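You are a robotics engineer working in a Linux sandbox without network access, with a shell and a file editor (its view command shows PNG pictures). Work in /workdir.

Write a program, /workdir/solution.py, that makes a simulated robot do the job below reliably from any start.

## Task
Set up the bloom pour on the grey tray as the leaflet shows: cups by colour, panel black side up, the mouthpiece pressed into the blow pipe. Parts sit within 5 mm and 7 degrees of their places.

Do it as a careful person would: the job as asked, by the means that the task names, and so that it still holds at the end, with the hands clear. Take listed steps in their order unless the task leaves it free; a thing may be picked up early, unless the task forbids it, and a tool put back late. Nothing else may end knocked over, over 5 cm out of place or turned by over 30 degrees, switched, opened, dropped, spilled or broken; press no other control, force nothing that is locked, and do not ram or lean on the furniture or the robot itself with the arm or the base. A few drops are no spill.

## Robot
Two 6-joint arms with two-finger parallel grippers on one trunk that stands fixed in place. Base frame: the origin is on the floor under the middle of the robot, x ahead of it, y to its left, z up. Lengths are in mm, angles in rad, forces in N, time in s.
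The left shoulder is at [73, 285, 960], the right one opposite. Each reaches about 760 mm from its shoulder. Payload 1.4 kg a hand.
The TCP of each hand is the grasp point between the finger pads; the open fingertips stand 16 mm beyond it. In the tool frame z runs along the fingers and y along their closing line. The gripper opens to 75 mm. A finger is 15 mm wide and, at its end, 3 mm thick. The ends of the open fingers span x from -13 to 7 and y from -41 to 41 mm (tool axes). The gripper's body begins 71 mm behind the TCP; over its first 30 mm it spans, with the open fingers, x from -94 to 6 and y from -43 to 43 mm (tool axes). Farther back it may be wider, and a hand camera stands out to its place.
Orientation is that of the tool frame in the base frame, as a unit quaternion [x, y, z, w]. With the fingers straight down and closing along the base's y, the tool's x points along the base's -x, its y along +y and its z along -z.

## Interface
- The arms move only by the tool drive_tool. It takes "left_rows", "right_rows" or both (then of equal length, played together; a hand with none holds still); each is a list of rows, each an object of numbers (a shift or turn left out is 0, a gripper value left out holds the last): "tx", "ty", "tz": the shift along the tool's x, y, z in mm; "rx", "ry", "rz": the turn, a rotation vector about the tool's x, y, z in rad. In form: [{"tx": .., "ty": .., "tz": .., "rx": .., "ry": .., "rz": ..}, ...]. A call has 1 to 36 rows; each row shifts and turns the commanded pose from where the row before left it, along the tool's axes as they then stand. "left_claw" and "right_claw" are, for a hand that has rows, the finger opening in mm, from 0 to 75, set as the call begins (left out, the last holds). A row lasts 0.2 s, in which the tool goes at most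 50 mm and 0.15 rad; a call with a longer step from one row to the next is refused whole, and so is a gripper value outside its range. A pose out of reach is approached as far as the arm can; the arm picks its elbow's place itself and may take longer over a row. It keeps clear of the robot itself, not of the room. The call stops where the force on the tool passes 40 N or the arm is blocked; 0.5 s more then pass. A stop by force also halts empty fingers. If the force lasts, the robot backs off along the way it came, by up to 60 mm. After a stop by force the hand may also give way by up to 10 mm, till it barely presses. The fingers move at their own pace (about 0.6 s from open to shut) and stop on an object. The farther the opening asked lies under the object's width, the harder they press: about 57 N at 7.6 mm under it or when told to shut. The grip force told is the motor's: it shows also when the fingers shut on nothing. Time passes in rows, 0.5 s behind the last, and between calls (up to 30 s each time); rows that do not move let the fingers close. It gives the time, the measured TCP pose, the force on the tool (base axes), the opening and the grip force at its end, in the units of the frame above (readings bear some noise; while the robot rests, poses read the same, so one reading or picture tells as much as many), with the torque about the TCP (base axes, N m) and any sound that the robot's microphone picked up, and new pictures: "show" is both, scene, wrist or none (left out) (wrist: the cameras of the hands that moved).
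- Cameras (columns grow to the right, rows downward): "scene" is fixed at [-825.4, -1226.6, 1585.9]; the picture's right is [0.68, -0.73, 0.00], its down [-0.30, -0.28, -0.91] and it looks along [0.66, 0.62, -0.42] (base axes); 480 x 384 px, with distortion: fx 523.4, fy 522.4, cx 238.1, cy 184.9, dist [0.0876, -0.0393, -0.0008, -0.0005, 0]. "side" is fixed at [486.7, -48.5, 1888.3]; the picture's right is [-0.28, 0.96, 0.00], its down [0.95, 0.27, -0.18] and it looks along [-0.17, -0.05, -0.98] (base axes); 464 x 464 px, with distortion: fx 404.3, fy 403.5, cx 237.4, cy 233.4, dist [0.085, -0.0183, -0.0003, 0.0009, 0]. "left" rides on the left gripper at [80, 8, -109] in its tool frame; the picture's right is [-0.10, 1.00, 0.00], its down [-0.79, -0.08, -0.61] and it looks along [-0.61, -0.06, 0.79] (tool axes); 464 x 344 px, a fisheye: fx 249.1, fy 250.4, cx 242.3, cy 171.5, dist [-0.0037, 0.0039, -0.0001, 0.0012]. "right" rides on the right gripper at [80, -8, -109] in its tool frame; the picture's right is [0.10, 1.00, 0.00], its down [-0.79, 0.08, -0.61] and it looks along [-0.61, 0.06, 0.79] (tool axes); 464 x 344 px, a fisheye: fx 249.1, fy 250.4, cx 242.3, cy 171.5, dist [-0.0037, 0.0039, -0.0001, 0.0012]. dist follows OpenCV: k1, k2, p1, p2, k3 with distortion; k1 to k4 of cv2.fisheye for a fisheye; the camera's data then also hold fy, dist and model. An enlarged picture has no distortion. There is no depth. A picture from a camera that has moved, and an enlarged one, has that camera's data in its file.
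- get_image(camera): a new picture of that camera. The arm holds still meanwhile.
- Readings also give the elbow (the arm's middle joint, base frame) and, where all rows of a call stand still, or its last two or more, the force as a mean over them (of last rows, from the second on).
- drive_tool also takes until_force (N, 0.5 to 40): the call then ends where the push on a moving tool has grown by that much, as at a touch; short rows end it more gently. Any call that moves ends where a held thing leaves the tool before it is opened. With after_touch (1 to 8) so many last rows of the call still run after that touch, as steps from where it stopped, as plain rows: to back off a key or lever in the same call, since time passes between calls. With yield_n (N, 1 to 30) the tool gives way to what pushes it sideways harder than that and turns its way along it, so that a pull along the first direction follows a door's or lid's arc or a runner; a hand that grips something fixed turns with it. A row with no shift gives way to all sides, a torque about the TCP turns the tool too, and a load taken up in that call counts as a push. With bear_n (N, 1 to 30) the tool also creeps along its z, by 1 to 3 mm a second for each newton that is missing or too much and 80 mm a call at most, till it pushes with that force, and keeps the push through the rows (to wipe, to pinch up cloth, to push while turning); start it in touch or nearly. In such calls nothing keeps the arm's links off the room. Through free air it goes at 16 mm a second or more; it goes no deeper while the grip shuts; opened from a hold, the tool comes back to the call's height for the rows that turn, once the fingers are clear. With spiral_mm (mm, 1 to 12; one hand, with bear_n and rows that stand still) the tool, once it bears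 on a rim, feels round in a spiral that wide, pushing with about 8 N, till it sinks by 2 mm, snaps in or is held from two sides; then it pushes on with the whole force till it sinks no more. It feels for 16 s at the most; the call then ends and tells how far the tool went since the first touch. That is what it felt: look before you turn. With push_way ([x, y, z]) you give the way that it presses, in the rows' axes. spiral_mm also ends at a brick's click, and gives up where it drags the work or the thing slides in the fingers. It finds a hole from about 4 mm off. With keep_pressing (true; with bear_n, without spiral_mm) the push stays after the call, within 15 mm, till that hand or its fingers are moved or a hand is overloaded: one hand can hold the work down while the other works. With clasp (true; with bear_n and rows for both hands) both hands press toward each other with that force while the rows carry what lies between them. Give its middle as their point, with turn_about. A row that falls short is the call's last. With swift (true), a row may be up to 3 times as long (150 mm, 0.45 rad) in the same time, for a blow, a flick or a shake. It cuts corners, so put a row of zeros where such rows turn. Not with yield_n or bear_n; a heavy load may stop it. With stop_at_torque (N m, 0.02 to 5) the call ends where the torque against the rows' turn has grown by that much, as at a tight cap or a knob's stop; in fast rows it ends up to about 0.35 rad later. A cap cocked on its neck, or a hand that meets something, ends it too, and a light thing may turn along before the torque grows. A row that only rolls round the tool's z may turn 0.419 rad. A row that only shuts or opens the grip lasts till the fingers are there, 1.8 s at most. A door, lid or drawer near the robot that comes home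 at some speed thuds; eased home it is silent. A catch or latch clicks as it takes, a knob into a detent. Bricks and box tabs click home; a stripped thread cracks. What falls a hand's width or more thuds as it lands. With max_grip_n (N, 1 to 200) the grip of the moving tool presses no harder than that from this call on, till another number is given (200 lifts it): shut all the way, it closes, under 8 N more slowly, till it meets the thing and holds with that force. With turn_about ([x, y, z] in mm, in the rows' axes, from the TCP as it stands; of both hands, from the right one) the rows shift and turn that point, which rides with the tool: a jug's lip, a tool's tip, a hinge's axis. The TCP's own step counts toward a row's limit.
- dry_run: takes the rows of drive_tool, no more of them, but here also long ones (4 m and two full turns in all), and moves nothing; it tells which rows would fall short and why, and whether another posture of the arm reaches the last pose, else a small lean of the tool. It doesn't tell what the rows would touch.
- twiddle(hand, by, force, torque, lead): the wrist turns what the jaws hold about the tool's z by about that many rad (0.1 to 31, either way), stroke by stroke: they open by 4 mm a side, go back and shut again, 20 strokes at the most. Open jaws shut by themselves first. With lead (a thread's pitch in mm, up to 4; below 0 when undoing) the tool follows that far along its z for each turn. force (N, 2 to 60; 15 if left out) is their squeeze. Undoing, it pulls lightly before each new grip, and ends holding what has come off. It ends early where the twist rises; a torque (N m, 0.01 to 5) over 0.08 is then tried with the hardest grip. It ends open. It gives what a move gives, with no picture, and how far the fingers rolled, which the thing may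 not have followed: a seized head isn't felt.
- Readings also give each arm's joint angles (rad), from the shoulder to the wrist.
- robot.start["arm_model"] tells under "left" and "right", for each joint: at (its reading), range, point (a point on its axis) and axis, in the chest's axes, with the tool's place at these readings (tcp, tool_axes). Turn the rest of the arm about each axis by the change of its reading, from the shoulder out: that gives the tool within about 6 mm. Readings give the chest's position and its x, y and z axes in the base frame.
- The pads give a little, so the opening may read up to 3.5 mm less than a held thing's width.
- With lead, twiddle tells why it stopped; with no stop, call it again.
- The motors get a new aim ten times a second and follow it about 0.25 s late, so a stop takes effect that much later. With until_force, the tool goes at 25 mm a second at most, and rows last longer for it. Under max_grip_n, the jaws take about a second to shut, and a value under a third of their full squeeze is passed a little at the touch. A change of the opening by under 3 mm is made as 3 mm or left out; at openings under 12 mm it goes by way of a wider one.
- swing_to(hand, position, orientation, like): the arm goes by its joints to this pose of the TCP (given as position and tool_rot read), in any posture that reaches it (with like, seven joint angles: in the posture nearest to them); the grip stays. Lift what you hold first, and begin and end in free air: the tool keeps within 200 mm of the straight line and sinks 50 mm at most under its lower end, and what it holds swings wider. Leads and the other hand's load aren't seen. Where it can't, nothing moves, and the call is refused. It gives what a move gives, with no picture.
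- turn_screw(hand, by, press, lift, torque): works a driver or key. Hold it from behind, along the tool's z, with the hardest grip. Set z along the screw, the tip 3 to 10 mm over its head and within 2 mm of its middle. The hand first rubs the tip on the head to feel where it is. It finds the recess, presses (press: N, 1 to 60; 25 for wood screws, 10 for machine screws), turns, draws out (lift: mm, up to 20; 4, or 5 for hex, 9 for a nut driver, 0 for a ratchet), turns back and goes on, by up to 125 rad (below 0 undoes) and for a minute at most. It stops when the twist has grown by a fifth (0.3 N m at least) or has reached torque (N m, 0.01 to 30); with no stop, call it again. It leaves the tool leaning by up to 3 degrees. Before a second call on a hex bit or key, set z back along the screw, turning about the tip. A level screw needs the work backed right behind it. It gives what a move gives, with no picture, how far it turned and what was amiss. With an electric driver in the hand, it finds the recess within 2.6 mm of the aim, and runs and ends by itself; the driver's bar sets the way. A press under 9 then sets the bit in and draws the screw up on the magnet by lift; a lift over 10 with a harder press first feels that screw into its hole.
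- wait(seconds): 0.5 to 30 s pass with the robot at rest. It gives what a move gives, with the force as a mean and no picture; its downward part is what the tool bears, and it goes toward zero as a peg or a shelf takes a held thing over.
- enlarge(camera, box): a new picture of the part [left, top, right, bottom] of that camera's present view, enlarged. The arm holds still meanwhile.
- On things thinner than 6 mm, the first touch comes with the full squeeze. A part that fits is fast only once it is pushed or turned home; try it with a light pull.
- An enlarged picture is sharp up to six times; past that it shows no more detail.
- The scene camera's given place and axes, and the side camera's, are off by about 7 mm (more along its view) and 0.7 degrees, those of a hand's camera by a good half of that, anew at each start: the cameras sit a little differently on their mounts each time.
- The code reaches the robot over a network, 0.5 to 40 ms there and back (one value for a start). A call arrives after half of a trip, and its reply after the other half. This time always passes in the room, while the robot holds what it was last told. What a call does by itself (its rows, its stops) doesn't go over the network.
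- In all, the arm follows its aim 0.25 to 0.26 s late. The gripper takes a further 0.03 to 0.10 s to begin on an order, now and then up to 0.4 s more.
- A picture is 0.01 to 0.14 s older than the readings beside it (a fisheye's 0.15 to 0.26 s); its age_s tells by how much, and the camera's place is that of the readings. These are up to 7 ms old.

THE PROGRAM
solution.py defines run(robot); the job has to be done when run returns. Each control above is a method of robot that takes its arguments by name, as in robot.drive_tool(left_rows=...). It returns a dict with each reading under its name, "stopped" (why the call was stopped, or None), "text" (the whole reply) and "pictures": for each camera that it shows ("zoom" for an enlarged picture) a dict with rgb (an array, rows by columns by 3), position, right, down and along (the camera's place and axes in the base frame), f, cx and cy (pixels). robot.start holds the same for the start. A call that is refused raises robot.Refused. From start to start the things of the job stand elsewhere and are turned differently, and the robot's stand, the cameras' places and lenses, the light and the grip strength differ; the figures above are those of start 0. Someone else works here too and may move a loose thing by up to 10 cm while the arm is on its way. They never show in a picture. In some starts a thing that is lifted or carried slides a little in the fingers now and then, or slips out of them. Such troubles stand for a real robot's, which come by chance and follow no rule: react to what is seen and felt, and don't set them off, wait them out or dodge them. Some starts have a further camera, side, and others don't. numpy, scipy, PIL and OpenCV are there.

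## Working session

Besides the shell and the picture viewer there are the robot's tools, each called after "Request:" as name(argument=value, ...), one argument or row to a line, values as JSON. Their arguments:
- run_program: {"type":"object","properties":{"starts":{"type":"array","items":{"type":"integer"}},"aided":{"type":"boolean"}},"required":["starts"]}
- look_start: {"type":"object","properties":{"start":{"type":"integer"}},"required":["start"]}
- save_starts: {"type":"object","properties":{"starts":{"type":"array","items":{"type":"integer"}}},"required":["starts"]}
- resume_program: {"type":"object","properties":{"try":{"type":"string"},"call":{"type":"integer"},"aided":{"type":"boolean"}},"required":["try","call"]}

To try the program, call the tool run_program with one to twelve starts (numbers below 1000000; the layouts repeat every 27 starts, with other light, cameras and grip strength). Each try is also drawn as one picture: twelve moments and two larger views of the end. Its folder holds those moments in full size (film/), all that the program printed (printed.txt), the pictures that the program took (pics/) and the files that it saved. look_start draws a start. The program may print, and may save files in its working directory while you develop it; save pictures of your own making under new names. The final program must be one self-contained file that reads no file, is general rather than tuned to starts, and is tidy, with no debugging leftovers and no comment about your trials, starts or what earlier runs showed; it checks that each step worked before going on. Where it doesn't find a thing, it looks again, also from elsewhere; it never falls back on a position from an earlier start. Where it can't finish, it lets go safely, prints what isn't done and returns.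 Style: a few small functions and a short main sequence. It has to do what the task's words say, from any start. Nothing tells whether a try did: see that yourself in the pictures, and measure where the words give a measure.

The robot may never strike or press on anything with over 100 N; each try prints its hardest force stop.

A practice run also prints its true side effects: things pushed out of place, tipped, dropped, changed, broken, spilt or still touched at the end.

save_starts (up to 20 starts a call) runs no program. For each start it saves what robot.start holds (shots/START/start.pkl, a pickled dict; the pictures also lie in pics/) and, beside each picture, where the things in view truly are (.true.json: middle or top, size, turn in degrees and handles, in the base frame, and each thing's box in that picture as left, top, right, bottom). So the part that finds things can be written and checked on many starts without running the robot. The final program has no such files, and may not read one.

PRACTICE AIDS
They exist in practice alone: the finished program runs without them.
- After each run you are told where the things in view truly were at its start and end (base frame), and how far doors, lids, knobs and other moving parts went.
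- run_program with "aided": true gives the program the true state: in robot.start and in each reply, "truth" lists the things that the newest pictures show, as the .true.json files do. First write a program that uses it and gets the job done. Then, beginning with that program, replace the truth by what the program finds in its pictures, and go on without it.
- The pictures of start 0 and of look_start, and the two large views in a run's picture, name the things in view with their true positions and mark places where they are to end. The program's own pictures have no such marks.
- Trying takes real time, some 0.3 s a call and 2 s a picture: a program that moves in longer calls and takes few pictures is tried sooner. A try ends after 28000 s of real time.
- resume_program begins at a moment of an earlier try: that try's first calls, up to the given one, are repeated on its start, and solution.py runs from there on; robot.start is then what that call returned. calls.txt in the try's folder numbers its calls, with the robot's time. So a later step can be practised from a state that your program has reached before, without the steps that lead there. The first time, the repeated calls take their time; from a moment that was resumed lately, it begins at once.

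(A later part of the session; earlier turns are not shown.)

```bash
cd /workdir; ls; wc -l src/*.py; cat src/g_plan.py
```

```text
an1.py
an10.py
an11.py
an12.py
an13.py
an14.py
an15.py
an2.py
an3.py
an4.py
an5.py
an6.py
an7.py
an8.py
an9.py
ba.pkl
ba.py
ba2.py
bak
build.py
cf.py
ch.py
ck.py
cy.py
dr.py
dt.py
dt2.py
dt3.py
dt4.py
e1.py
e2.py
e3.py
e4.py
e5.py
e50.py
e6.py
e7.py
e8.py
ed.py
edge0.py
el.py
el2.py
exp_base.py
ff.pkl
ff.py
ff2.py
fg.py
fg2.py
fg3.py
fr.pkl
fr.py
fr2.py
gd.py
gd2.py
gd3.py
gd4.py
gd5.py
gd6.py
guard.pkl
kin.py
ks.py
lay.py
lc.sh
lf.py
lg.sh
lib.py
lk.sh
lr.py
lr2.py
mc.py
mj.py
mk.sh
mk2.py
mont.py
mv.py
mv2.py
mvd.py
nb.py
ob.py
ob2.py
ob3.py
off.py
pics
pl.py
pl2.py
pl3.py
pl4.py
pl5.py
pl6.py
pn.py
pn2.py
poses.pkl
pp.py
pr.py
q1.py
q2.py
q3.py
q4.py
rim.py
rp.py
rs.py
runs
sh.py
sh2.py
shots
sl.py
solution.py
sq.py
sq2.py
src
st.py
st21.py
start0
t1.py
t2.py
t3.py
tl.py
tl2.py
tl3.py
tl4.py
tr.py
v
vis0.py
why.py
x
  163 src/a_geometry.py
  265 src/b_shapes.py
  192 src/c_vision.py
  338 src/d_hand.py
  310 src/e_bench.py
  335 src/f_find.py
  116 src/g_plan.py
  198 src/h_work.py
   60 src/i_main.py
 1977 total
# ---------------------------------------------------------------- choosing hands and grasps

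HOVER = 16.0
EASY, SECOND_LEG, LEEWAY_COST, BLIND_COST = 22.0, 6.0, 3.0, 1.5


@dataclass
class Stances:
    """For each grasp of a kind, relative to the resting thing: where the fingers shut or open, and where they pass."""
    costs: np.ndarray
    tools: np.ndarray
    entries: np.ndarray


def stances(bench, hand, thing, rest, lyings, height, letting_go):
    """For each grasp the best posture at a thing that rests in one of the `lyings`; the cost is infinite where room lacks."""
    kind, gap = thing.kind, thing.kind.release if letting_go else thing.kind.opening
    variants = [(lying @ tools, lying @ entries, cost + more) for lying, more in lyings
                for tools, entries, cost in kind.postures(kind.tools, over_tray(rest[:3, 3]), letting_go)]
    tools, entries, extra = (np.array(column) for column in zip(*variants))
    obstacles, slack = bench.obstacles(hand, thing), np.full(tools.shape[:2], AMPLE)
    passing = [rest @ entries @ shift(-share * kind.back * Z) for share in (1, 0.5, 0)]
    for poses in [rest @ tools, raised(rest @ tools, height), raised(rest @ tools, height / 2), *passing]:
        left = slack >= TIGHT
        slack[left] = np.minimum(slack[left], bench.slack(hand, poses[left], gap, obstacles))
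    costs = np.where(slack >= TIGHT, 60 / (np.abs(slack) + 2), np.inf) + extra[:, None]
    angles = hand.angles_for(raised(rest @ tools, height))
    costs += 0.5 * np.abs(angles[..., 5]) + 40 * overreach(angles) + BLIND_COST * ~hand.sees(inverse(kind.tools)[:, :3, 3])
    best = costs.argmin(0), np.arange(len(kind.tools))
    return Stances(costs[best], tools[best], entries[best])


def taking(bench, thing, rest):
    return {hand: stances(bench, hand, thing, rest, [(np.eye(4), 0)], thing.kind.lift, False) for hand in bench.hands}


def leaving(bench, thing, place):
    kind = thing.kind
    spins = turn(2, np.arange(kind.spins) * 2 * np.pi / kind.spins)
    lyings = [(spin, 0) for spin in spins] + [(play @ spin, LEEWAY_COST) for play in place.leeway for spin in spins]
    return {hand: stances(bench, hand, thing, place.pose, lyings, place.depth + HOVER, True) for hand in bench.hands}


class Leg:
    """One hand takes a thing from a resting pose and brings it to a place, by the best grasp not ruled out."""

    def __init__(self, thing, rest, place, starts, ends):
        self.thing, self.rest, self.place, self.starts, self.ends = thing, rest, place, starts, ends
        self.costs = np.array([starts[hand].costs + ends[hand].costs + thing.kind.costs for hand in starts]) + thing.shunned
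        self.costs += apart(rest, place.pose) / 40 if thing.kind is POT else 0
        self.select()

    def select(self):
        side, grasp = self.choice = np.unravel_index(self.costs.argmin(), self.costs.shape)
        self.cost, self.hand, self.grasp = self.costs.min(), list(self.starts)[side], self.thing.kind.tools[grasp]
        start, end = self.starts[self.hand], self.ends[self.hand]
        self.take, self.come, self.leave, self.go = (poses[grasp] for poses in (start.tools, start.entries, end.tools, end.entries))

    def undone(self):
        """The leg that puts the thing back where it was taken."""
        leg = copy.copy(self)
        leg.place, leg.leave, leg.go = Place(self.rest, self.thing.kind.lift - HOVER, 1.0), self.take, self.come
        return leg

    def has_route(self, bench):
        """Tells whether the thing can be carried so; if not, the next best grasp is selected."""
        kind = self.thing.kind
        lifted, above = raised(self.rest @ self.take, kind.lift), raised(self.place.pose @ self.leave, self.place.depth + HOVER)
        if bench.route(self.hand, lifted, above, kind.width, self.thing, inverse(self.grasp)):
            return True
        self.costs[self.choice] = np.inf
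        self.select()
        return False


def total(legs):
    return sum(leg.cost + SECOND_LEG for leg in legs) - SECOND_LEG


def slot_of(cup):
    slants = [shift(25 * Z) @ turn(0, tilt) @ turn(2, twist) @ shift(-25 * Z) for tilt in (-0.04, 0.04) for twist in (-0.06, 0.06)]
    return Place(shift(3 * Z) @ turn(2, np.pi / 2), 47, 0.8, cup, leeway=slants, limits=(12, 12))


def stops(bench, thing, place):
    """Places where the thing may be put down on its way, to be taken anew."""
    if thing.kind is STICK:
        taken = np.array([place.pose] + [stick.pose for stick in bench.all(STICK)])[:, :3, 3]
        slots = [Place(home, 30, 0.4) for home in bench.homes[STICK]] + [slot_of(cup) for cup in bench.all(CUP)]
        return [slot for slot in slots if np.linalg.norm(taken - slot.pose[:3, 3], axis=1).min() > 15]
    if thing.kind is PANEL:
        return [Place(place.pose @ shift(x * X) @ turn(2, yaw)) for x in (0, 30) for yaw in (-0.3, 0.0, 0.4)]
    spots = grid_offsets(140, 375, 25)
    spots[:, 2] = FLOOR * over_tray(spots)
    room = np.min([solid.distance(spots + 6 * Z) for solid in bench.solids(thing) + bench.fixtures], 0)
    spots = bench.random.permutation(spots[room > np.abs(thing.kind.corners[:, :2]).max() + 8])
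    return [] if thing.kind.holder else [Place(shift(spot) @ turn(2, bench.random.uniform(0, np.pi))) for spot in spots[:24]]


def choose(bench, pairs):
    """The easiest way, as one or two legs, to bring one of the things to its place; empty if there is none."""
    starts = {thing: taking(bench, thing, thing.pose) for thing in dict(pairs)}
    ends = {pair: leaving(bench, *pair) for pair in pairs}
    ways = [[Leg(thing, thing.pose, place, starts[thing], ends[thing, place])] for thing, place in pairs]
    detours = ([Leg(thing, thing.pose, stop, starts[thing], leaving(bench, thing, stop)),
                Leg(thing, stop.pose, place, taking(bench, thing, stop.pose), ends[thing, place])]
               for thing, place in pairs for stop in stops(bench, thing, place))
    for _ in range(30):
        if min(map(total, ways)) > EASY:
            ways.extend(detours)
        way = min(ways, key=total)
        if np.isinf(total(way)):
            break
        if all(leg.has_route(bench) for leg in way):
            return way
    return []
```

```bash
cd /workdir; cat src/h_work.py
```

```text
# ---------------------------------------------------------------- taking and putting down

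def misfit(thing, place):
    """How far (mm) the thing's middle is from its place, and by how much (degrees) it is turned or leans."""
    pose = inverse(place.pose) @ thing.pose
    middle = thing.kind.corners[:, 2].max() / 2 * Z
    turned = (heading(pose) + np.pi / 2) % np.pi - np.pi / 2 if thing.kind.spins == 2 else 0
    return np.linalg.norm(carry(pose, [middle]) - middle), np.degrees(np.hypot(turned, lean(pose)))


def sits(thing, place):
    pressed = not place.snaps or thing.place is not None and thing.place.snaps
    return thing.paint == place.paint and pressed and bool(np.all(np.less(misfit(thing, place), place.limits)))


def approach(bench, leg):
    """Goes to the thing and measures it and its loose neighbours; where one has been moved, finds it and gives up the leg."""
    hand, thing, planned = leg.hand, leg.thing, leg.thing.pose
    loose = [other for other in bench.things if other is not thing and not other.place and not other.kind.holder]
    near = [other for other in loose if apart(other.pose, planned) < 230]
    bench.park(bench.other(hand))
    hand.grip(thing.kind.opening)
    for more_looks in (2, 0):
        bench.travel(hand, planned @ leg.come @ shift(-thing.kind.back * Z))
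        views = look(bench, hand, outline_points(thing))
        gone = gone_things(bench, hand, views[0], near, more_looks) if refit(bench, views, thing).good else [thing]
        for each in gone:
            relocate(bench, each)
        if gone or apart(planned, thing.pose) > 8 or abs(step_between(planned, thing.pose)[5]) > 0.2:
            raise Trouble(f"things have been moved near the {thing}")
        if way_length(views[0].pose, hand.camera) < 5:
            return


def pinch(hand, kind, grasp):
    hand.creep(grasp, 1.5)
    if apart(hand.pose, grasp) < 5.5:
        hand.grip(0, kind.force)


def wedge(hand, kind, grasp):
    """Fingers that shut on a thin pot may crack it, so they are set above it and slid down its taper until they bear."""
    for tighter in (0, 1, 2):
        hand.creep(raised(grasp, ABOVE_TAPER), 1.5)
        hand.grip(kind.width - tighter)
        for height in (10, 5, 0, -3):
            if not hand.creep(raised(grasp, height), 1.5) or hand.squeeze > 2 * kind.force:
                break
        if hand.squeeze >= kind.force:
            return
        hand.grip(kind.opening)


def let_go(bench, hand, watcher, opening, way_out):
    """Opens the fingers, takes them straight back by way of a pose, and measures where the thing has come to rest."""
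    thing = hand.held
    hand.grip(opening)
    hand.held = None
    hand.creep(way_out)
    hand.creep(way_out @ shift(-0.5 * thing.kind.back * Z))
    hand.move(way_out @ shift(-thing.kind.back * Z), pace=12)
    if not refit(bench, look(bench, watcher, outline_points(thing)), thing).good:
        relocate(bench, thing)


def pick(bench, leg):
    hand, thing, kind = leg.hand, leg.thing, leg.thing.kind
    hand.creep(thing.pose @ leg.come @ shift((5 - kind.back) * Z))
    hand.creep(thing.pose @ leg.come, 2)
    if apart(hand.pose, thing.pose @ leg.come) < 6 and not refit(bench, [glance(bench, hand, outline_points(thing))], thing).refuted:
        (wedge if kind is POT else pinch)(hand, kind, thing.pose @ leg.take)
    taken = hand.pose
    along_pads = step_between(taken, thing.pose @ leg.take) * (1, 0, 1, 0, 1, 0)
    hand.held, hand.hold, thing.steady = thing, moved_by(along_pads) @ inverse(leg.grasp), False
    if hand.grips():
        hand.creep(raised(taken, kind.lift))
    if hand.grips() and apart(hand.pose, raised(taken, kind.lift)) < 9:
        return
    if hand.grips():
        hand.creep(taken)
    let_go(bench, hand, hand, kind.opening, raised(thing.pose @ leg.come, max(0, (hand.pose - taken)[2, 3])))
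    raise Trouble(f"the {thing} was not lifted")


def watcher_for(bench, hand):
    """The hand whose camera shows the held thing: the panel lies edge-on to that of its own hand."""
    if hand.held.kind is not PANEL:
        return hand
    bench.follow_loads()
    go_to_see(bench, bench.other(hand), outline_points(hand.held), 300, (), hand.held)
    return bench.other(hand)


def set_down(bench, hand, watcher, place, goal):
    """Lowers the held thing into its place, measuring both on the way; `goal` gives the tool's pose for a height."""
    def lower(height, tolerance=3.0, on_the_way=3.0):
        return hand.grips() and hand.creep(goal(height), tolerance, hand.hold[:3, 3], on_the_way)

    for height, tolerance in ((5, 1.5), (2, place.tolerance)):
        if hand.grips():
            bench.follow_loads()
            mouth = carry(place.pose, 14 * spokes(8) + place.depth * Z)
            views = look(bench, watcher, np.vstack([outline_points(hand.held), mouth]))
            if place.base:
                refit(bench, views, place.base)
            measure_hold(bench, views, hand)
        lower(place.depth + height, tolerance)
    if lower(max(0, place.depth - 6), 2 * place.tolerance, 1.5 * place.tolerance):
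        if place.snaps and lower(5) and hand.press_home():
            return True
        if not place.snaps and (lower(-1, 2 * place.tolerance) or apart(hand.pose, goal(0)) < 8):
            return True
    lower(place.depth + HOVER)
    return False


def put(bench, leg):
    hand, thing, place = leg.hand, leg.thing, leg.place
    posture = leg.leave @ inverse(leg.grasp)

    def goal(height):
        return raised(place.pose @ posture @ inverse(hand.hold), height)

    bench.travel(hand, goal(place.depth + HOVER))
    watcher = watcher_for(bench, hand)
    is_down = any(set_down(bench, hand, watcher, place, goal) for _ in range(3))
    if hand.grips() and not is_down:
        raise Trouble(f"the {thing} does not go into its place")
    thing.put(place.pose @ turn(2, heading(posture)))
    thing.place = place if is_down else None
    let_go(bench, hand, watcher, thing.kind.release, hand.pose @ inverse(leg.leave) @ leg.go)


def deliver(bench, leg):
    """Puts the held thing in its place, or else back where it was; if it slips out on the way, it is looked for."""
    hand, thing = leg.hand, leg.thing
    for each in (leg, leg.undone()) * 2:
        try:
            put(bench, each)
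            return
        except Trouble as trouble:
            print(trouble)
        if not hand.grips():
            bench.follow_loads()
            hand.grip(thing.kind.opening)
            hand.held = thing.place = None
            relocate(bench, thing, leg.rest, leg.place.pose)
            return
    raise Lost(f"the {thing} cannot be put down")


def bring(bench, leg):
    """Carries out a leg and tells whether that worked; a grasp that did not is shunned from then on."""
    try:
        approach(bench, leg)
        if not sits(leg.thing, leg.place):
            pick(bench, leg)
            deliver(bench, leg)
    except Trouble as trouble:
        print(trouble)
    for hand in (bench.other(leg.hand), leg.hand):
        bench.park(hand)
    arrived = misfit(leg.thing, leg.place)[0] < 10
    leg.thing.shunned[leg.choice] += 0 if arrived else 6
    return arrived


def empty(bench, kind, places):
    return [place for place in places if not any(sits(thing, place) for thing in bench.all(kind))]


def next_way(bench, kind, places):
    """The legs for the next thing of a kind: one that has missed its place on the tray, or else the easiest.

    Sticks go to the hardest place first and pots to the innermost, since each one hems in its neighbours.
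    """
    free = [thing for thing in bench.all(kind) if not any(sits(thing, place) for place in places)]
    pairs = [(thing, place) for thing in free for place in empty(bench, kind, places) if thing.paint == place.paint]
    astray = [pair for pair in pairs if misfit(*pair)[0] < 30]
    if kind is STICK and not astray:
        ways = [choose(bench, [(thing, place) for thing in free]) for place in empty(bench, kind, places)]
        return max(filter(None, ways), key=total, default=[])
    if kind is POT:
        pairs = [pair for pair in pairs if pair[1] is pairs[0][1]]
    return choose(bench, astray or [pair for pair in pairs if over_tray(pair[0].pose[:3, 3])] or pairs)


def fill(bench, kind, places):
    """Brings the things of one kind to their places; after a stop on the way, the second leg is planned anew."""
    for _ in range(3 * len(places) + 4):
        if not empty(bench, kind, places):
            return
        way = next_way(bench, kind, places)
        if way and bring(bench, way[0]) and len(way) > 1:
            for leg in choose(bench, [(way[1].thing, way[1].place)])[:1]:
                bring(bench, leg)
    if empty(bench, kind, places):
        raise Trouble(f"not every {kind.name} sits in its place")
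```

```bash
cd /workdir; cat src/e_bench.py
```

```text
# ---------------------------------------------------------------- the parts and the ways to grasp them

ALL_ROUND = np.radians(np.arange(0, 360, 15))
ABOVE_TAPER = 20.0


def grasps_from_above(heights, least, most, yaws=ALL_ROUND, beyond=0):
    """Grasps as (tool in the thing's frame, cost); the fingers close on a level line, so far `beyond` the TCP."""
    return [(shift(height * Z) @ pointing(yaw, np.radians(pitch)) @ shift(-beyond * Z), abs(pitch) / 10 + rank / 2)
            for rank, height in enumerate(heights) for pitch in range(least, most + 1, 10) for yaw in yaws]


def grasps_at_rim():
    """The panel by its faces, near either end, with the rim well short of the palm."""
    grasps, rim = [], spokes(120) * (75, 110, 1)
    for end, angle, skew, roll in itertools.product((90, 270), range(-30, 51, 10), range(-40, 31, 10), (-90, 90)):
        point = (62, 96, 0) * turn(2, np.radians(end + angle))[:3, 0]
        inward = np.arctan2(-point[1], -point[0]) + np.radians(skew)
        tool = shift(point + 3 * Z) @ pointing(inward, np.pi / 2) @ turn(2, np.radians(roll))
        x, _, z = carry(inverse(tool), rim).T
        if z[(x < 7) & (x > finger_back(z))].min() > -28 and z[(x < 8) & (x > -94)].min() > -42:
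            grasps.append((tool, (abs(angle) + abs(skew)) / 20))
    return grasps


def straight_postures(tools, *_):
    """Postures as (tools where the fingers shut or open, tools where they come and go, cost)."""
    return [(tools, tools, 0)]


def wedged_postures(tools, *_):
    """The hand stops above the narrow end of a pot."""
    return [(tools, raised(tools, ABOVE_TAPER), 0)]


def tipped_postures(tools, on_tray, letting_go):
    """The hand comes in steeply, and its lower finger tips the panel over the far edge of what it lies on.

    Let go on a steep slope, the panel slides on, so it is then let go short of its place.
    """
    ahead = turn(2, np.arctan2(tools[:, 1, 2], tools[:, 0, 2]))
    hinge = ahead @ shift((80 if on_tray else 42) * X)
    for tip, steeper in ((8, 4), (12, 10), (15, 4), (15, 11), (18, 4), (18, 10), (21, 4), (21, 11)):
        short = 20 if on_tray and letting_go and tip > 15 else 0
        level = ahead @ shift(-short * X) @ inverse(ahead) @ tools
        rim = shift(level[:, :3, 3]) @ ahead @ shift(-20 * X)
        entries = rim @ shift(-10 * Z) @ turn(1, np.radians(tip + steeper)) @ shift(37.5 * Z) @ inverse(rim) @ level
        yield hinge @ turn(1, np.radians(tip)) @ inverse(hinge) @ level, entries, (tip + short) / 4


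@dataclass(eq=False)
class Kind:
    """`lift` frees it from its holder, `back` frees the fingers from it, `spins` counts its equal turns."""
    name: str
    count: int
    shape: Shape
    grasps: list
    width: float
    opening: float
    release: float
    force: float
    lift: float
    back: float
    spins: int
    holder: Shape = None
    postures: object = straight_postures

    def __post_init__(self):
        self.tools, self.costs = (np.array(column) for column in zip(*self.grasps))
        self.corners = np.vstack([solid.corners for solid in self.shape.solids])
        self.skin = np.vstack([self.shape.outline(eye)[::6, POINT] for eye in 900 * (np.eye(3) + 0.1)])
        self.level = -min(solid.low[2] for solid in self.holder.solids) if self.holder else 0
        stands_in_holder = self.holder and not self.level
        self.wobble = 2.5 if stands_in_holder else 0.3
        self.sought = Shape().add(self.shape).add(self.holder) if stands_in_holder else self.shape


def round_holder(radius, top):
    return Shape().body(lathe((radius, 0), (radius, top)), ANY)


CUP = Kind("cup", 5, cup_shape(), grasps_from_above([44, 52], -20, 50), 50, 68, 62, 20, 35, 45, 2)
BOTTLE = Kind("bottle", 1, bottle_shape(), grasps_from_above([42], -20, 50), 28, 56, 46, 15, 35, 60, 8)
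POT = Kind("pot", 3, pot_shape(), grasps_from_above([46], -10, 40, beyond=10), 63, 75, 75, 1.0, 35, 20, 8, None, wedged_postures)
PANEL = Kind("panel", 1, panel_shape(), grasps_at_rim(), 6, 75, 75, 200, 35, 45, 2,
             Shape().body(box((-50, -45, -55), (50, 45, 0))), tipped_postures)
STICK = Kind("stick", 5, stick_shape(), grasps_from_above([100, 88, 110, 119], 0, 70, (0, np.pi)), 2, 22, 16, 200, 45, 70, 2,
             stick_holder_shape())
PIPE = Kind("pipe", 1, pipe_shape(), grasps_from_above([137], 0, 60), 23, 44, 38, 15, 52, 45, 8, round_holder(15, 36))
MOUTHPIECE = Kind("mouthpiece", 1, mouthpiece_shape(), grasps_from_above([62], 0, 60), 11.6, 32, 26, 200, 47, 55, 8,
                  round_holder(13.7, 31))
KINDS = (POT, CUP, BOTTLE, PANEL, PIPE, STICK, MOUTHPIECE)


def wall_points(heights, radii):
    return np.vstack([np.interp(z, heights, radii) * spokes(28) + z * Z for z in range(0, heights[-1] + 1, 6)])


# The kinds that stand by themselves: points all over their wall, and the least room (mm) in which they are carried low.
CARRIED_LOW = {POT: (wall_points((0, 11, 60), (47, 40, 31)), 2), CUP: (wall_points((0, 48), (19, 25.5)), 8),
               BOTTLE: (wall_points((0, 54, 84), (14, 14, 4)), 8)}


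class Thing:
    def __init__(self, kind, pose):
        self.kind, self.shape, self.paint, self.place = kind, kind.shape, None, None
        self.steady, self.shunned = True, np.zeros((2, len(kind.tools)))
        self.put(pose)

    def put(self, pose):
        self.pose, self.solids = pose, self.shape.at(pose)

    def __str__(self):
        return f"{self.paint} {self.kind.name}" if self.paint else self.kind.name


@dataclass(eq=False)
class Place:
    """Where a thing is to rest, on the tray or in a `base`; it goes `depth` deep into what holds it.

    `leeway` lists slightly different poses that the place also takes, which can be spent on reach;
    `limits` are the offset (mm) and turn (degrees) up to which the thing counts as sitting there.
    """
    offset: np.ndarray
    depth: float = 0.0
    tolerance: float = 1.5
    base: Thing = None
    paint: str = None
    snaps: bool = False
    leeway: tuple = ()
    limits: tuple = (3.8, 5.5)

    @property
    def pose(self):
        return self.offset if self.base is None else self.base.pose @ self.offset


# ---------------------------------------------------------------- the bench, and free ways over it

BOARD = np.array([175.0, 415.0, 0.0])
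AMPLE, TIGHT = 16.0, 1.0


def over_tray(points):
    return (np.abs(points[..., :2]) < (150, 165)).all(-1)


def surroundings():
    """The board, the side wall, the post, the leaflet with the shelf behind it, and the cloths."""
    boxes = [((-200, -900, -60), (600, 900, 0)), ((-600, 440, -60), (600, 600, 900)), ((50, -500, 0), (100, -451, 900)),
             ((210, 215, 0), (500, 440, 95)), ((265, -500, 0), (500, -200, 95))]
    leaflet = [(x, y, z) for x, z in ((212, 0), (212, 10), (420, 370), (600, 370), (600, 0)) for y in (-215, 215)]
    return [Solid(box(*corners)) for corners in boxes] + [Solid(np.array(leaflet, float))]


def way_to(node, before):
    """The chain of nodes that ends in this one, given the one before each."""
    return way_to(before[node], before) + [node] if before[node] >= 0 else [node]


class Bench:
    """What is known of the things and obstacles, and the two hands that work among them."""

    def __init__(self, hands):
        self.hands, self.things = hands, []
        self.marks, raised_parts = tray_shape()
        self.fixtures, self.room = list(raised_parts.solids), surroundings()
        self.holders, self.homes = [], {kind: [] for kind in KINDS}
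        self.unexplored = [Solid(box(-BOARD, BOARD + 140 * Z))]
        self.random = np.random.default_rng(0)

    def add(self, thing):
        self.things.append(thing)
        if thing.kind.holder:
            self.holders += thing.kind.holder.at(thing.pose)
        self.homes[thing.kind].append(thing.pose)

    def follow_loads(self):
        for hand in self.hands:
            if hand.held:
                hand.held.put(hand.pose @ hand.hold)

    def all(self, kind):
        return [thing for thing in self.things if thing.kind is kind]

    def other(self, hand):
        return next(each for each in self.hands if each is not hand)

    def solids(self, *without):
        things = [thing for thing in self.things if thing not in without]
        return [solid for thing in things for solid in thing.solids] + self.holders

    def robot_parts(self, hand):
        """The other arm and the platform that carries both."""
        other = self.other(hand)
        centres, radii = other.balls(other.angles, other.gap)
        other_arm = Solid((centres[:, None] + (radii[:, None, None] + 15) * np.vstack([np.eye(3), -np.eye(3)])).reshape(-1, 3))
        return [other_arm, PLATFORM.at(hand.root(hand.errors) @ shift(-hand.shoulder))]

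    def obstacles(self, hand, *without):
        return self.solids(*without) + self.fixtures + self.room + self.unexplored + self.robot_parts(hand)

    def slack(self, hand, poses, gap, obstacles, load=None):
        """The room (mm) that each tool pose leaves to obstacles and to the limits of the joints."""
        angles = hand.angles_for(poses)
        slack = np.minimum(AMPLE, 70 * joint_room(angles))
        reachable = slack > -3
        if not reachable.any():
            return slack
        centres, radii = hand.balls(angles[reachable], gap)
        radii = radii + np.clip(radii - 8, 0, 3)
        if load is not None:
            centres, radii = np.hstack([centres, carry(poses[reachable], load)]), np.r_[radii, np.zeros(len(load))]
        free = np.full(centres.shape[:2], AMPLE)
        low, high = centres - (radii + AMPLE)[:, None], centres + (radii + AMPLE)[:, None]
        lowest, highest = low.min(1), high.max(1)
        for solid in obstacles:
            rows = np.flatnonzero(((lowest < solid.high) & (highest > solid.low)).all(1))
            if len(rows):
                row, ball = np.nonzero(((low[rows] < solid.high) & (high[rows] > solid.low)).all(2))
                near = rows[row], ball
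                free[near] = np.minimum(free[near], solid.distance(centres[near]) - radii[ball])
        slack[reachable] = np.minimum.reduce([slack[reachable], hand.guard_room(angles[reachable], gap), free.min(1)])
        return slack

    def stations(self, hand, ends):
        """Poses that a way between two ends may pass through, none tilted otherwise than the ends."""
        poses = [raised(end, height) for end in ends for height in (30, 70, 120)]
        root, swings = hand.root(hand.errors), hand.angles_for(ends)[:, 0]
        for k in range(80):
            end, swing = ends[k % 2], self.random.uniform(swings.min() - 0.2, swings.max() + 0.2)
            far = turn(2, swing - swings[k % 2] + self.random.normal(0, 0.7)) @ end
            far[:3, 3] = (root @ turn(2, swing) @ shift((self.random.uniform(220, 560), 0, self.random.uniform(-110, 60))))[:3, 3]
            near = turn(2, self.random.normal(0, 0.25)) @ end
            near[:3, 3] = 0.9 * end[:3, 3] + 0.1 * root[:3, 3] + self.random.normal((0, 0, 20), 30)
            poses += [far, near]
        return np.array(poses)

    def route(self, *trip):
        """A way with as much room as can be found; empty if there is none."""
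        return next(filter(None, (self.route_with(room, *trip) for room in (13, 10, 7))), [])

    def route_with(self, room, hand, start, goal, gap, thing=None, hold=None):
        """The shortest way through random stations that leaves so much room (mm), except near its ends."""
        load = None if thing is None else carry(hold, thing.kind.skin)
        obstacles, ends = self.obstacles(hand, thing), np.array([start, goal])
        at_ends = self.slack(hand, ends, gap, obstacles, load)

        def free(poses):
            away = np.linalg.norm(poses[:, None, :3, 3] - ends[:, :3, 3], axis=2)
            wanted = np.minimum((at_ends + 0.1 * away).min(1) - 1, room)
            return self.slack(hand, poses, gap, obstacles, load) >= wanted

        def passable(a, b):
            poses = between(nodes[a], nodes[b], np.linspace(0, 1, int(lengths[a, b] / 14) + 2))
            return np.abs(np.diff(hand.angles_for(poses), axis=0)).max() < 0.4 and free(poses).all()

        stations = self.stations(hand, ends)
        nodes = np.vstack([ends, stations[free(stations)][:50]])
        steps = step_between(nodes[:, None], nodes[None])
        lengths = np.linalg.norm(steps[..., :3], axis=2) + 150 * np.linalg.norm(steps[..., 3:], axis=2) + 20
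        checked = set()
        while (before := dijkstra(lengths, indices=0, return_predecessors=True)[1])[1] >= 0:
            way = way_to(1, before)
            blocked = next((leg for leg in itertools.pairwise(way) if leg not in checked and not (checked.add(leg) or passable(*leg))), None)
            if blocked is None:
                return list(nodes[way[1:]])
            lengths[blocked] = lengths[blocked[::-1]] = np.inf
        return []

    def low_route(self, hand, goal):
        """Poses, and the room at each, that take the held thing over the clear ground between the others; none if it is hemmed in.

        If it slips out of the fingers at this height, it lands on its feet.
        """
        wall, least_room = CARRIED_LOW[hand.held.kind]
        ends = (np.array([hand.pose, goal]) @ hand.hold)[:, :3, 3] * (1, 1, 0)
        cells = grid_offsets(*BOARD[:2] - 25, 5)
        away = np.linalg.norm(cells[:, None] - ends, axis=2)
        near = away.sum(1) < away.sum(1).min() + 170
        cells, away = cells[near], away[near]
        poses = between(hand.pose, goal, away[:, 0] / away.sum(1))
        poses[:, :3, 3] += cells + hand.held.kind.lift * Z - (poses @ hand.hold)[:, :3, 3]
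        obstacles, load = self.obstacles(hand, hand.held), carry(hand.hold, wall)
        room = np.concatenate([self.slack(hand, part, hand.gap, obstacles, load) for part in np.array_split(poses, 12)]).clip(0.1)
        a, b = KDTree(cells).query_pairs(12, output_type="ndarray").T
        costs = csr_array((np.linalg.norm(cells[a] - cells[b], axis=1) / np.minimum(room[a], room[b]) ** 2, (a, b)), (len(cells),) * 2)
        first, last = away.argmin(0)
        way = way_to(last, dijkstra(costs, directed=False, indices=first, return_predecessors=True)[1])[1:]
        if len(way) > 2 and room[way[2:]].min() > least_room:
            return np.array([*poses[way[:-1]], goal]), room[way]
        return None

    def travel(self, hand, goal, **options):
        for _ in range(6):
            if hand.held and hand.held.kind in CARRIED_LOW and (way := self.low_route(hand, goal)):
                stopped = hand.thread(*way)
            elif way := self.route(hand, hand.pose, goal, hand.gap, hand.held, hand.hold):
                stopped = hand.move(*way, **options)
            else:
                continue
            if not stopped:
                return
            if not hand.false_alarm(stopped):
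                raise (NoWay if stopped == "out of reach" else Trouble)(f"the {hand.side} arm was stopped: {stopped}")
        raise NoWay(f"the {hand.side} arm finds no free way")

    def park(self, hand):
        if apart(hand.pose, hand.rest) > 25:
            self.travel(hand, hand.rest, rests=0)
```

```bash
cd /workdir; cat src/d_hand.py
```

```text
# ---------------------------------------------------------------- one arm with its gripper and camera

TRAY_GUESS = (390.0, 70.0, 729.0)
PLATFORM = Solid(box((-300, -430, 797), (162, 430, 859)))
BACKLASH = np.array([3.0, 1.0, 1.0, 1.5, 2.5, 2.7]) / 1000
TRIM_SHARES = np.array([1.5, 1.0, 1.0, 10.0, 10.0, 3.0]) / 1000
STIFFNESS, FIRMEST_PUSH = np.array([80, 80, 80, 10, 10, 10]) * 1000, 30
STRETCHED = 1.1
STRIDES = np.cumsum([3, 4, 6] + [8] * 30)
ROW_KEYS = ("tx", "ty", "tz", "rx", "ry", "rz")

# What the arm's model may be off by: joint zeros, the shoulder's place and tilt, the gripper's seat,
# the lengths of the long links, and a small part of the joint angles that changes with every move.
ZEROS, PLACE, TILT, FLANGE, STRETCH, PLAY = (slice(*span) for span in itertools.pairwise((0, 6, 9, 11, 17, 19, 25)))
MODEL_DOUBT = np.r_[0.08, 0.03, 0.03, 0.045, 0.035, 0.035, 120, 160, 20, 0.008, 0.008,
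                    2, 2, 3, 0.006, 0.006, 0.006, 3, 3, np.full(6, 0.002)]


def usual_leads(angles):
    """How far (rad) an aim has to lie below or above each joint to move it against friction, which grows with its load."""
    reach, level = np.hypot(*forward(angles)[:2, 3]) / 100, abs(np.sin(angles[1:4].sum()))
    return np.array([[-7, -5.7 * reach, -19, -11 - 8 * level, -13, -10], [7, 4.0 * reach, 13, 10 + 8 * level, 12, 10]]) / 1000


class Hand:
    """Moves the tool to true poses in the tray's frame, and learns the arm's errors from pictures."""

    def __init__(self, robot, side):
        self.robot, self.side = robot, side
        self.sign = 1 if side == "left" else -1
        self.shoulder = np.add(robot.start["chest position"], (60, 300 * self.sign, 0))
        self.errors, self.covariance = np.zeros(len(MODEL_DOUBT)), np.diag(MODEL_DOUBT ** 2)
        self.reply = robot.start
        self.aim = self.angles = self.motor_angles()
        self.leads = usual_leads(self.angles)
        picture = robot.start["pictures"][side]
        camera = shift(picture["position"] - self.shoulder)
        camera[:3, :3] = Rotation.from_matrix(np.c_[picture["right"], picture["down"], picture["along"]]).as_matrix()
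        self.mount = inverse(forward(self.angles)) @ camera
        self.lens = View(picture, camera, gripper_shape(75).at(inverse(self.mount)))
        self.held, self.hold = None, None

    def motor_angles(self):
        angles = np.delete(self.reply[f"{self.side}_joint angles"], 2) - (0, 0, 0, 0, np.pi / 2, 0)
        return angles * (-self.sign, 1, 1, 1, -self.sign, -self.sign)

    @property
    def gap(self):
        return self.reply[f"{self.side}_finger_gap"]

    @property
    def squeeze(self):
        return self.reply[f"{self.side}_grasp_force"]

    def grips(self):
        """Tells whether the fingers still hold their thing; the reading of a light grip flickers, so it is repeated."""
        if not self.held or not max(0.4, self.held.kind.width - 6) < self.gap < self.held.kind.width + 3:
            return False
        for _ in range(3):
            if self.squeeze > 0.4:
                return True
            self.reply = self.robot.wait(seconds=0.5)
        return False

    def false_alarm(self, stopped):
        """The robot takes a light grip for a lost one now and then."""
        return "left the tool" in stopped and self.grips()

    def root(self, errors):
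        tilt = errors[..., TILT]
        return shift(self.shoulder - TRAY_GUESS + errors[..., PLACE]) @ turn(0, tilt[..., 0]) @ turn(1, tilt[..., 1])

    def pose_for(self, errors):
        flange = forward(self.angles + errors[..., ZEROS] + errors[..., PLAY], errors[..., STRETCH])
        return self.root(errors) @ flange @ moved_by(errors[..., FLANGE])

    @property
    def pose(self):
        return self.pose_for(self.errors)

    @property
    def camera(self):
        return self.pose @ self.mount

    def angles_for(self, poses):
        errors = self.errors
        flange = inverse(self.root(errors)) @ poses @ inverse(moved_by(errors[FLANGE]))
        return backward(flange, errors[STRETCH]) - errors[ZEROS] - errors[PLAY]

    def own(self, position, yaw, pitch):
        """A tool pose given from the shoulder, with y and yaw (degrees) counted away from the other arm."""
        mirrored = np.multiply(position, (1, self.sign, 1))
        return self.root(self.errors) @ shift(mirrored) @ pointing(*np.radians([yaw * self.sign, pitch]))

    @property
    def rest(self):
        """Out of the other arm's way, as far as the wall on the left allows."""
        return self.own((220, 0, 60), 0, 25) if self.side == "left" else self.own((195, 105, 60), 28, 25)

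    def balls(self, angles, gap):
        """Centres and radii of balls that fill the lower arm and the gripper."""
        return arm_balls(self.root(self.errors), angles + self.errors[ZEROS], gap)

    def guard_room(self, angles, gap):
        """The room (mm) before the robot's own guard would keep the arm off its platform or its shoulder."""
        centres, radii = arm_balls(np.eye(4), angles, gap)
        margins = np.where((radii > 11) & (radii < 14), 15, 9)
        margins[-len(CAMERA_BALLS):] = 2
        platform = PLATFORM.distance(centres + self.shoulder) - margins
        shoulder = np.linalg.norm(centres - np.clip(centres, -100 * Z, 20 * Z), axis=2) - np.interp(centres[..., 2], (-65, -25), (45, 68))
        return (np.minimum(platform, shoulder) - radii).min(1)

    # -- moving

    def play(self, aims, **options):
        """Sends joint aims as rows, split where a row would be too long; returns why the robot stopped early, if it did."""
        for _ in range(3):
            steps = step_between(forward(np.array([self.aim, *aims[:-1]])), forward(np.array(aims)))
            counts = np.ceil(np.linalg.norm(steps.reshape(-1, 2, 3), axis=2) / (48, 0.14)).max(1).clip(1).astype(int)
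            aims = np.vstack([np.linspace(a, b, n + 1)[1:] for a, b, n in zip([self.aim, *aims], aims, counts)])
        for first in range(0, len(aims), 36):
            part = np.vstack([self.aim, aims[first:first + 36]])
            rows = [dict(zip(ROW_KEYS, step.tolist())) for step in step_between(forward(part[:-1]), forward(part[1:]))]
            self.reply = self.robot.drive_tool(**{f"{self.side}_rows": rows}, **options)
            self.follow_readings(part)
            if stopped := self.reply["stopped"] or ("out of reach" in self.reply["text"] and "out of reach"):
                self.aim = self.motor_angles()
                self.slacken()
                return stopped
        return None

    def swing(self, aim):
        """Gives the joints aims close by, and exactly so: rows miss them by what the elbow makes of a millimetre."""
        tool = shift(self.shoulder) @ forward(aim)
        with contextlib.suppress(self.robot.Refused):
            self.reply = self.robot.swing_to(hand=self.side, position=tool[:3, 3].tolist(), like=self.reply[f"{self.side}_joint angles"],
                                             orientation=Rotation.from_matrix(tool[:3, :3]).as_quat().tolist())
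            self.follow_readings(np.array([self.aim, aim]))

    def slacken(self):
        """Makes the present pose the commanded one, whatever the robot has made of the command."""
        self.swing(self.motor_angles())

    def follow_readings(self, aims):
        """Takes in the new joint readings; a link trails its motor by the backlash."""
        motors, before = self.motor_angles(), self.angles
        trailing = before
        for aim in aims:
            trailing = np.clip(trailing, aim - self.leads[1], aim - self.leads[0])
        way = np.sign(aims[-1] - trailing) * (np.abs(aims - aims[-1]).max(0) > 3 * self.leads[1])
        self.angles = np.clip(np.where(way, motors - way * BACKLASH, before), motors - BACKLASH, motors + BACKLASH)
        self.aim = aims[-1]
        kept = np.exp(-np.abs(self.angles - before).sum() / 0.3)
        scale = np.ones(len(self.errors))
        scale[PLAY] = kept
        self.errors, self.covariance = self.errors * scale, self.covariance * np.outer(scale, scale)
        self.covariance += np.diag((1 - scale ** 2) * MODEL_DOUBT ** 2)

    def move(self, *waypoints, pace=30.0, rests=3):
        """Goes along straight lines, `pace` mm a row, each joint's aim leading it by what its friction takes."""
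        poses = []
        for a, b in itertools.pairwise([self.pose, *waypoints]):
            count = int(way_length(a, b) / pace) + 1
            poses.extend(between(a, b, np.arange(1, count + 1) / count))
        path = self.angles_for(np.array(poses))
        if joint_room(path).min() < min(-0.02, joint_room(self.angles) - 0.02):
            raise NoWay(f"the {self.side} arm cannot reach")
        lead, aims = self.aim - self.angles, []
        for before, angles in itertools.pairwise([self.angles, *path]):
            self.leads = usual_leads(angles)
            lead = np.clip(lead + 8 * (angles - before), *self.leads)
            aims.append(np.clip(angles + lead, JOINT_LOW, JOINT_HIGH))
        stopped = self.play(aims + aims[-1:] * rests)
        self.leads *= 0.75
        self.learn_leads(path[-1], np.abs(self.aim - self.angles) > self.leads[1])
        return stopped

    def learn_leads(self, wanted, pushed):
        """What a pushed joint falls short or overshoots corrects its lead, up to twice the usual one."""
        side = (self.aim > self.angles).astype(int), np.arange(6)
        self.leads[side] = np.where(pushed, self.aim - wanted + 0.6 * (wanted - self.angles), self.leads[side])
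        most = 2 * usual_leads(self.angles)
        self.leads = np.clip(self.leads, most * [[1], [0]], most * [[0], [1]])

    def nudge(self, angles):
        """One short step of the joints that are off."""
        off = angles - self.angles
        pushed = np.abs(off) > 0.0012
        aim = np.where(pushed, angles + np.where(off > 0, self.leads[1], self.leads[0]), self.aim).clip(JOINT_LOW, JOINT_HIGH)
        before, exact = self.angles, aim[2] < STRETCHED
        if exact:
            self.swing(aim)
        stopped = self.play([aim] if exact else [aim, aim])
        stuck = pushed & (np.abs(self.angles - before) < 0.0005)
        self.leads += 0.002 * stuck * [-1 * (off < 0), off > 0]
        self.learn_leads(angles, pushed & (np.abs(off) > 0.004) | pushed & ~stuck)
        return stopped

    def trimmed(self, miss, point):
        """Joint angles that shift a point of the tool's frame a little, mostly by the wrist, whose steps are finest."""
        nudged = carry(forward(self.angles + self.errors[ZEROS] + 1e-5 * np.eye(7, 6)), [point])[:, 0]
        slopes = (nudged[:6] - nudged[6]).T / 1e-5
        gain = slopes.T * TRIM_SHARES[:, None] ** 2
        return self.angles + gain @ np.linalg.solve(slopes @ gain + np.diag([0.05, 0.05, 2]), miss)

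    def close_in(self, goal, tolerance, point):
        angles, height = self.angles_for(goal), max(2.5, tolerance + 1)
        for _ in range(7):
            stopped = self.nudge(angles)
            if stopped and "blocked" not in stopped and not self.false_alarm(stopped):
                return False
            miss = (carry(goal, [point]) - carry(self.pose, [point]))[0]
            if np.linalg.norm(miss[:2]) < tolerance and abs(miss[2]) < height:
                return True
            fine = np.linalg.norm(miss[:2]) < 3.5 and abs(miss[2]) < height
            angles = self.trimmed(miss, point) if fine else self.angles_for(goal)
        return np.linalg.norm(miss) < tolerance + 2

    def within_reach(self, goal, point):
        """The goal or, where the joints cannot take it, a pose that has the point there but is turned less."""
        poses = between(goal, self.pose, np.linspace(0, 1, 9))
        poses[:, :3, 3] += carry(goal, [point]) - carry(poses, [point])[:, 0]
        return poses[joint_room(self.angles_for(poses)).clip(max=0).argmax()]

    def creep(self, goal, tolerance=3.0, point=np.zeros(3), on_the_way=3.0):
        """Goes straight in short steps, each held to the line by the readings; tells whether it got there.

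        The tolerances (mm) are for a point of the tool's frame. What blocks the way feels only a few newtons.
        """
        start, goal = self.pose, self.within_reach(goal, point)
        if joint_room(self.angles_for(goal)) < min(0, joint_room(self.angles)) - 0.015:
            return False
        length = way_length(start, goal)
        for gone in STRIDES[STRIDES < length - 1.5]:
            if not self.close_in(between(start, goal, gone / length), on_the_way, point):
                return False
        return self.close_in(goal, tolerance, point)

    def thread(self, poses, room):
        """Follows close-set poses, step by step where the room (mm) is narrow; returns why it stopped, if it did."""
        for narrow, part in itertools.groupby(range(len(poses)), lambda k: room[k] < 11):
            part = poses[list(part)]
            if not narrow and (stopped := self.move(*part[::-3][::-1])):
                return stopped
            if narrow and not all(self.close_in(pose, 3, self.hold[:3, 3]) and self.grips() for pose in part):
                return "held up in a narrow place"
        return None

    def press_home(self):
        """Pushes down harder and harder; tells whether something snapped home or has had the firmest push.

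        Each joint is given just its share of the force, since any push to the side would slide the tray.
        """
        start, trim, force, snapped_at = self.pose, 0, 0, np.inf
        while force < min(FIRMEST_PUSH, snapped_at + 4) and np.linalg.norm((self.pose - start)[:2, 3]) < 6:
            force += 2
            wanted = self.angles_for(raised(start, (self.pose - start)[2, 3]))
            trim += 0.6 * (wanted - self.angles)
            levers = (forward(wanted + 1e-5 * np.eye(6)) - forward(wanted))[:, 2, 3] / 1e-5
            aim = wanted + trim - force * levers / STIFFNESS
            stopped = self.play([(self.aim + aim) / 2, aim, aim])
            if "snap" in self.reply["text"]:
                snapped_at = force
            if stopped:
                break
        self.play([*np.linspace(self.aim, self.angles_for(raised(self.pose, 0.25 * force)), 6)[1:]])
        return snapped_at < np.inf or force == FIRMEST_PUSH

    def grip(self, opening, force=200):
        """Sets the fingers to a whole number of millimetres, with the arm's joints slack."""
        self.leads = 0.75 * usual_leads(self.angles)
        self.slacken()
        self.play([self.aim] * 3, max_grip_n=force, **{f"{self.side}_claw": float(round(opening))})

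    # -- seeing

    def sees(self, points):
        """Which points of the tool's frame lie within the camera's picture."""
        self.lens.pose = self.mount
        return self.lens.holds(self.lens.pixels(points))

    def picture(self, around=None):
        """The camera's view; with points given, an enlargement of the part that shows them."""
        gripper = gripper_shape(self.gap).at(inverse(self.mount))
        if around is None:
            return View(self.robot.get_image(camera=self.side)["pictures"][self.side], self.camera, gripper)
        self.lens.pose = self.camera
        pixels = self.lens.pixels(np.asarray(around))
        half = np.clip(np.ptp(pixels, axis=0).max() / 2 + 8, 39, 170)
        middle = np.clip((pixels.min(0) + pixels.max(0)) / 2, half, self.lens.size - half - 1)
        box = [int(round(edge)) for edge in (*(middle - half), *(middle + half))]
        return View(self.robot.enlarge(camera=self.side, box=box)["pictures"]["zoom"], self.camera, gripper)

    def find_fingers(self):
        """Measures where the camera sits on the gripper; tells whether that worked."""
        view, fingers, here = self.picture(), gripper_shape(self.gap), np.eye(4)
        view.pose, view.screens = self.mount, ()
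        steps = np.array([(*offset, 0, 0, 0) for offset in itertools.product(np.arange(-15, 15.1, 1.5), repeat=3)])
        starts = steps[np.argsort(-pose_scores([view], fingers, here, steps, (), 1))[:4]]
        fit = max((Fit([view], fingers, here, doubt(4, 0.3), (), FINE[2:], start) for start in starts), key=lambda fit: fit.seen)
        if fit.good:
            self.mount = inverse(fit.pose) @ self.mount
        return fit.good

    def sensitivity(self):
        """How the tray would seem to move for each error of the model."""
        nudged = self.pose_for(self.errors + 1e-5 * np.eye(len(self.errors)))
        return step_between(np.eye(4), self.pose @ inverse(nudged)).T / 1e-5

    def learn(self, weight, pull, noise):
        """A Kalman update from what a fit tells about the tray's seeming pose."""
        slopes = self.sensitivity()
        gain = self.covariance @ slopes.T @ np.linalg.inv(np.eye(6) + weight @ (slopes @ self.covariance @ slopes.T + noise))
        self.errors = self.errors + gain @ pull
        self.covariance = self.covariance - gain @ weight @ slopes @ self.covariance
        self.covariance = (self.covariance + self.covariance.T) / 2

    def calibrate(self, views, landmarks, others, noise):
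        """Corrects the model by landmarks in views just taken; `noise` is the doubt about their places.

        Where they fit clearly better with more play in the joints, the model is trusted that much less.
        """
        slopes, loosened = self.sensitivity(), self.covariance.copy()
        loosened[PLAY, PLAY] += 0.005 ** 2 * np.eye(6)
        for view in views:
            view.pose = self.camera
        fit = best_fit(views, landmarks, np.eye(4), slopes @ self.covariance @ slopes.T + noise, others)
        if fit.expected > 100 and fit.share < 0.7:
            loose = best_fit(views, landmarks, np.eye(4), slopes @ loosened @ slopes.T + noise, others)
            if loose.good and loose.seen * loose.share > 1.25 * fit.seen * fit.share:
                fit, self.covariance = loose, loosened
        if fit.good:
            self.learn(fit.weight, fit.pull, noise + np.outer(fit.step, fit.step) * 0.01)
        return fit


FIT_NOISE = doubt(0.15, 0.04)
```

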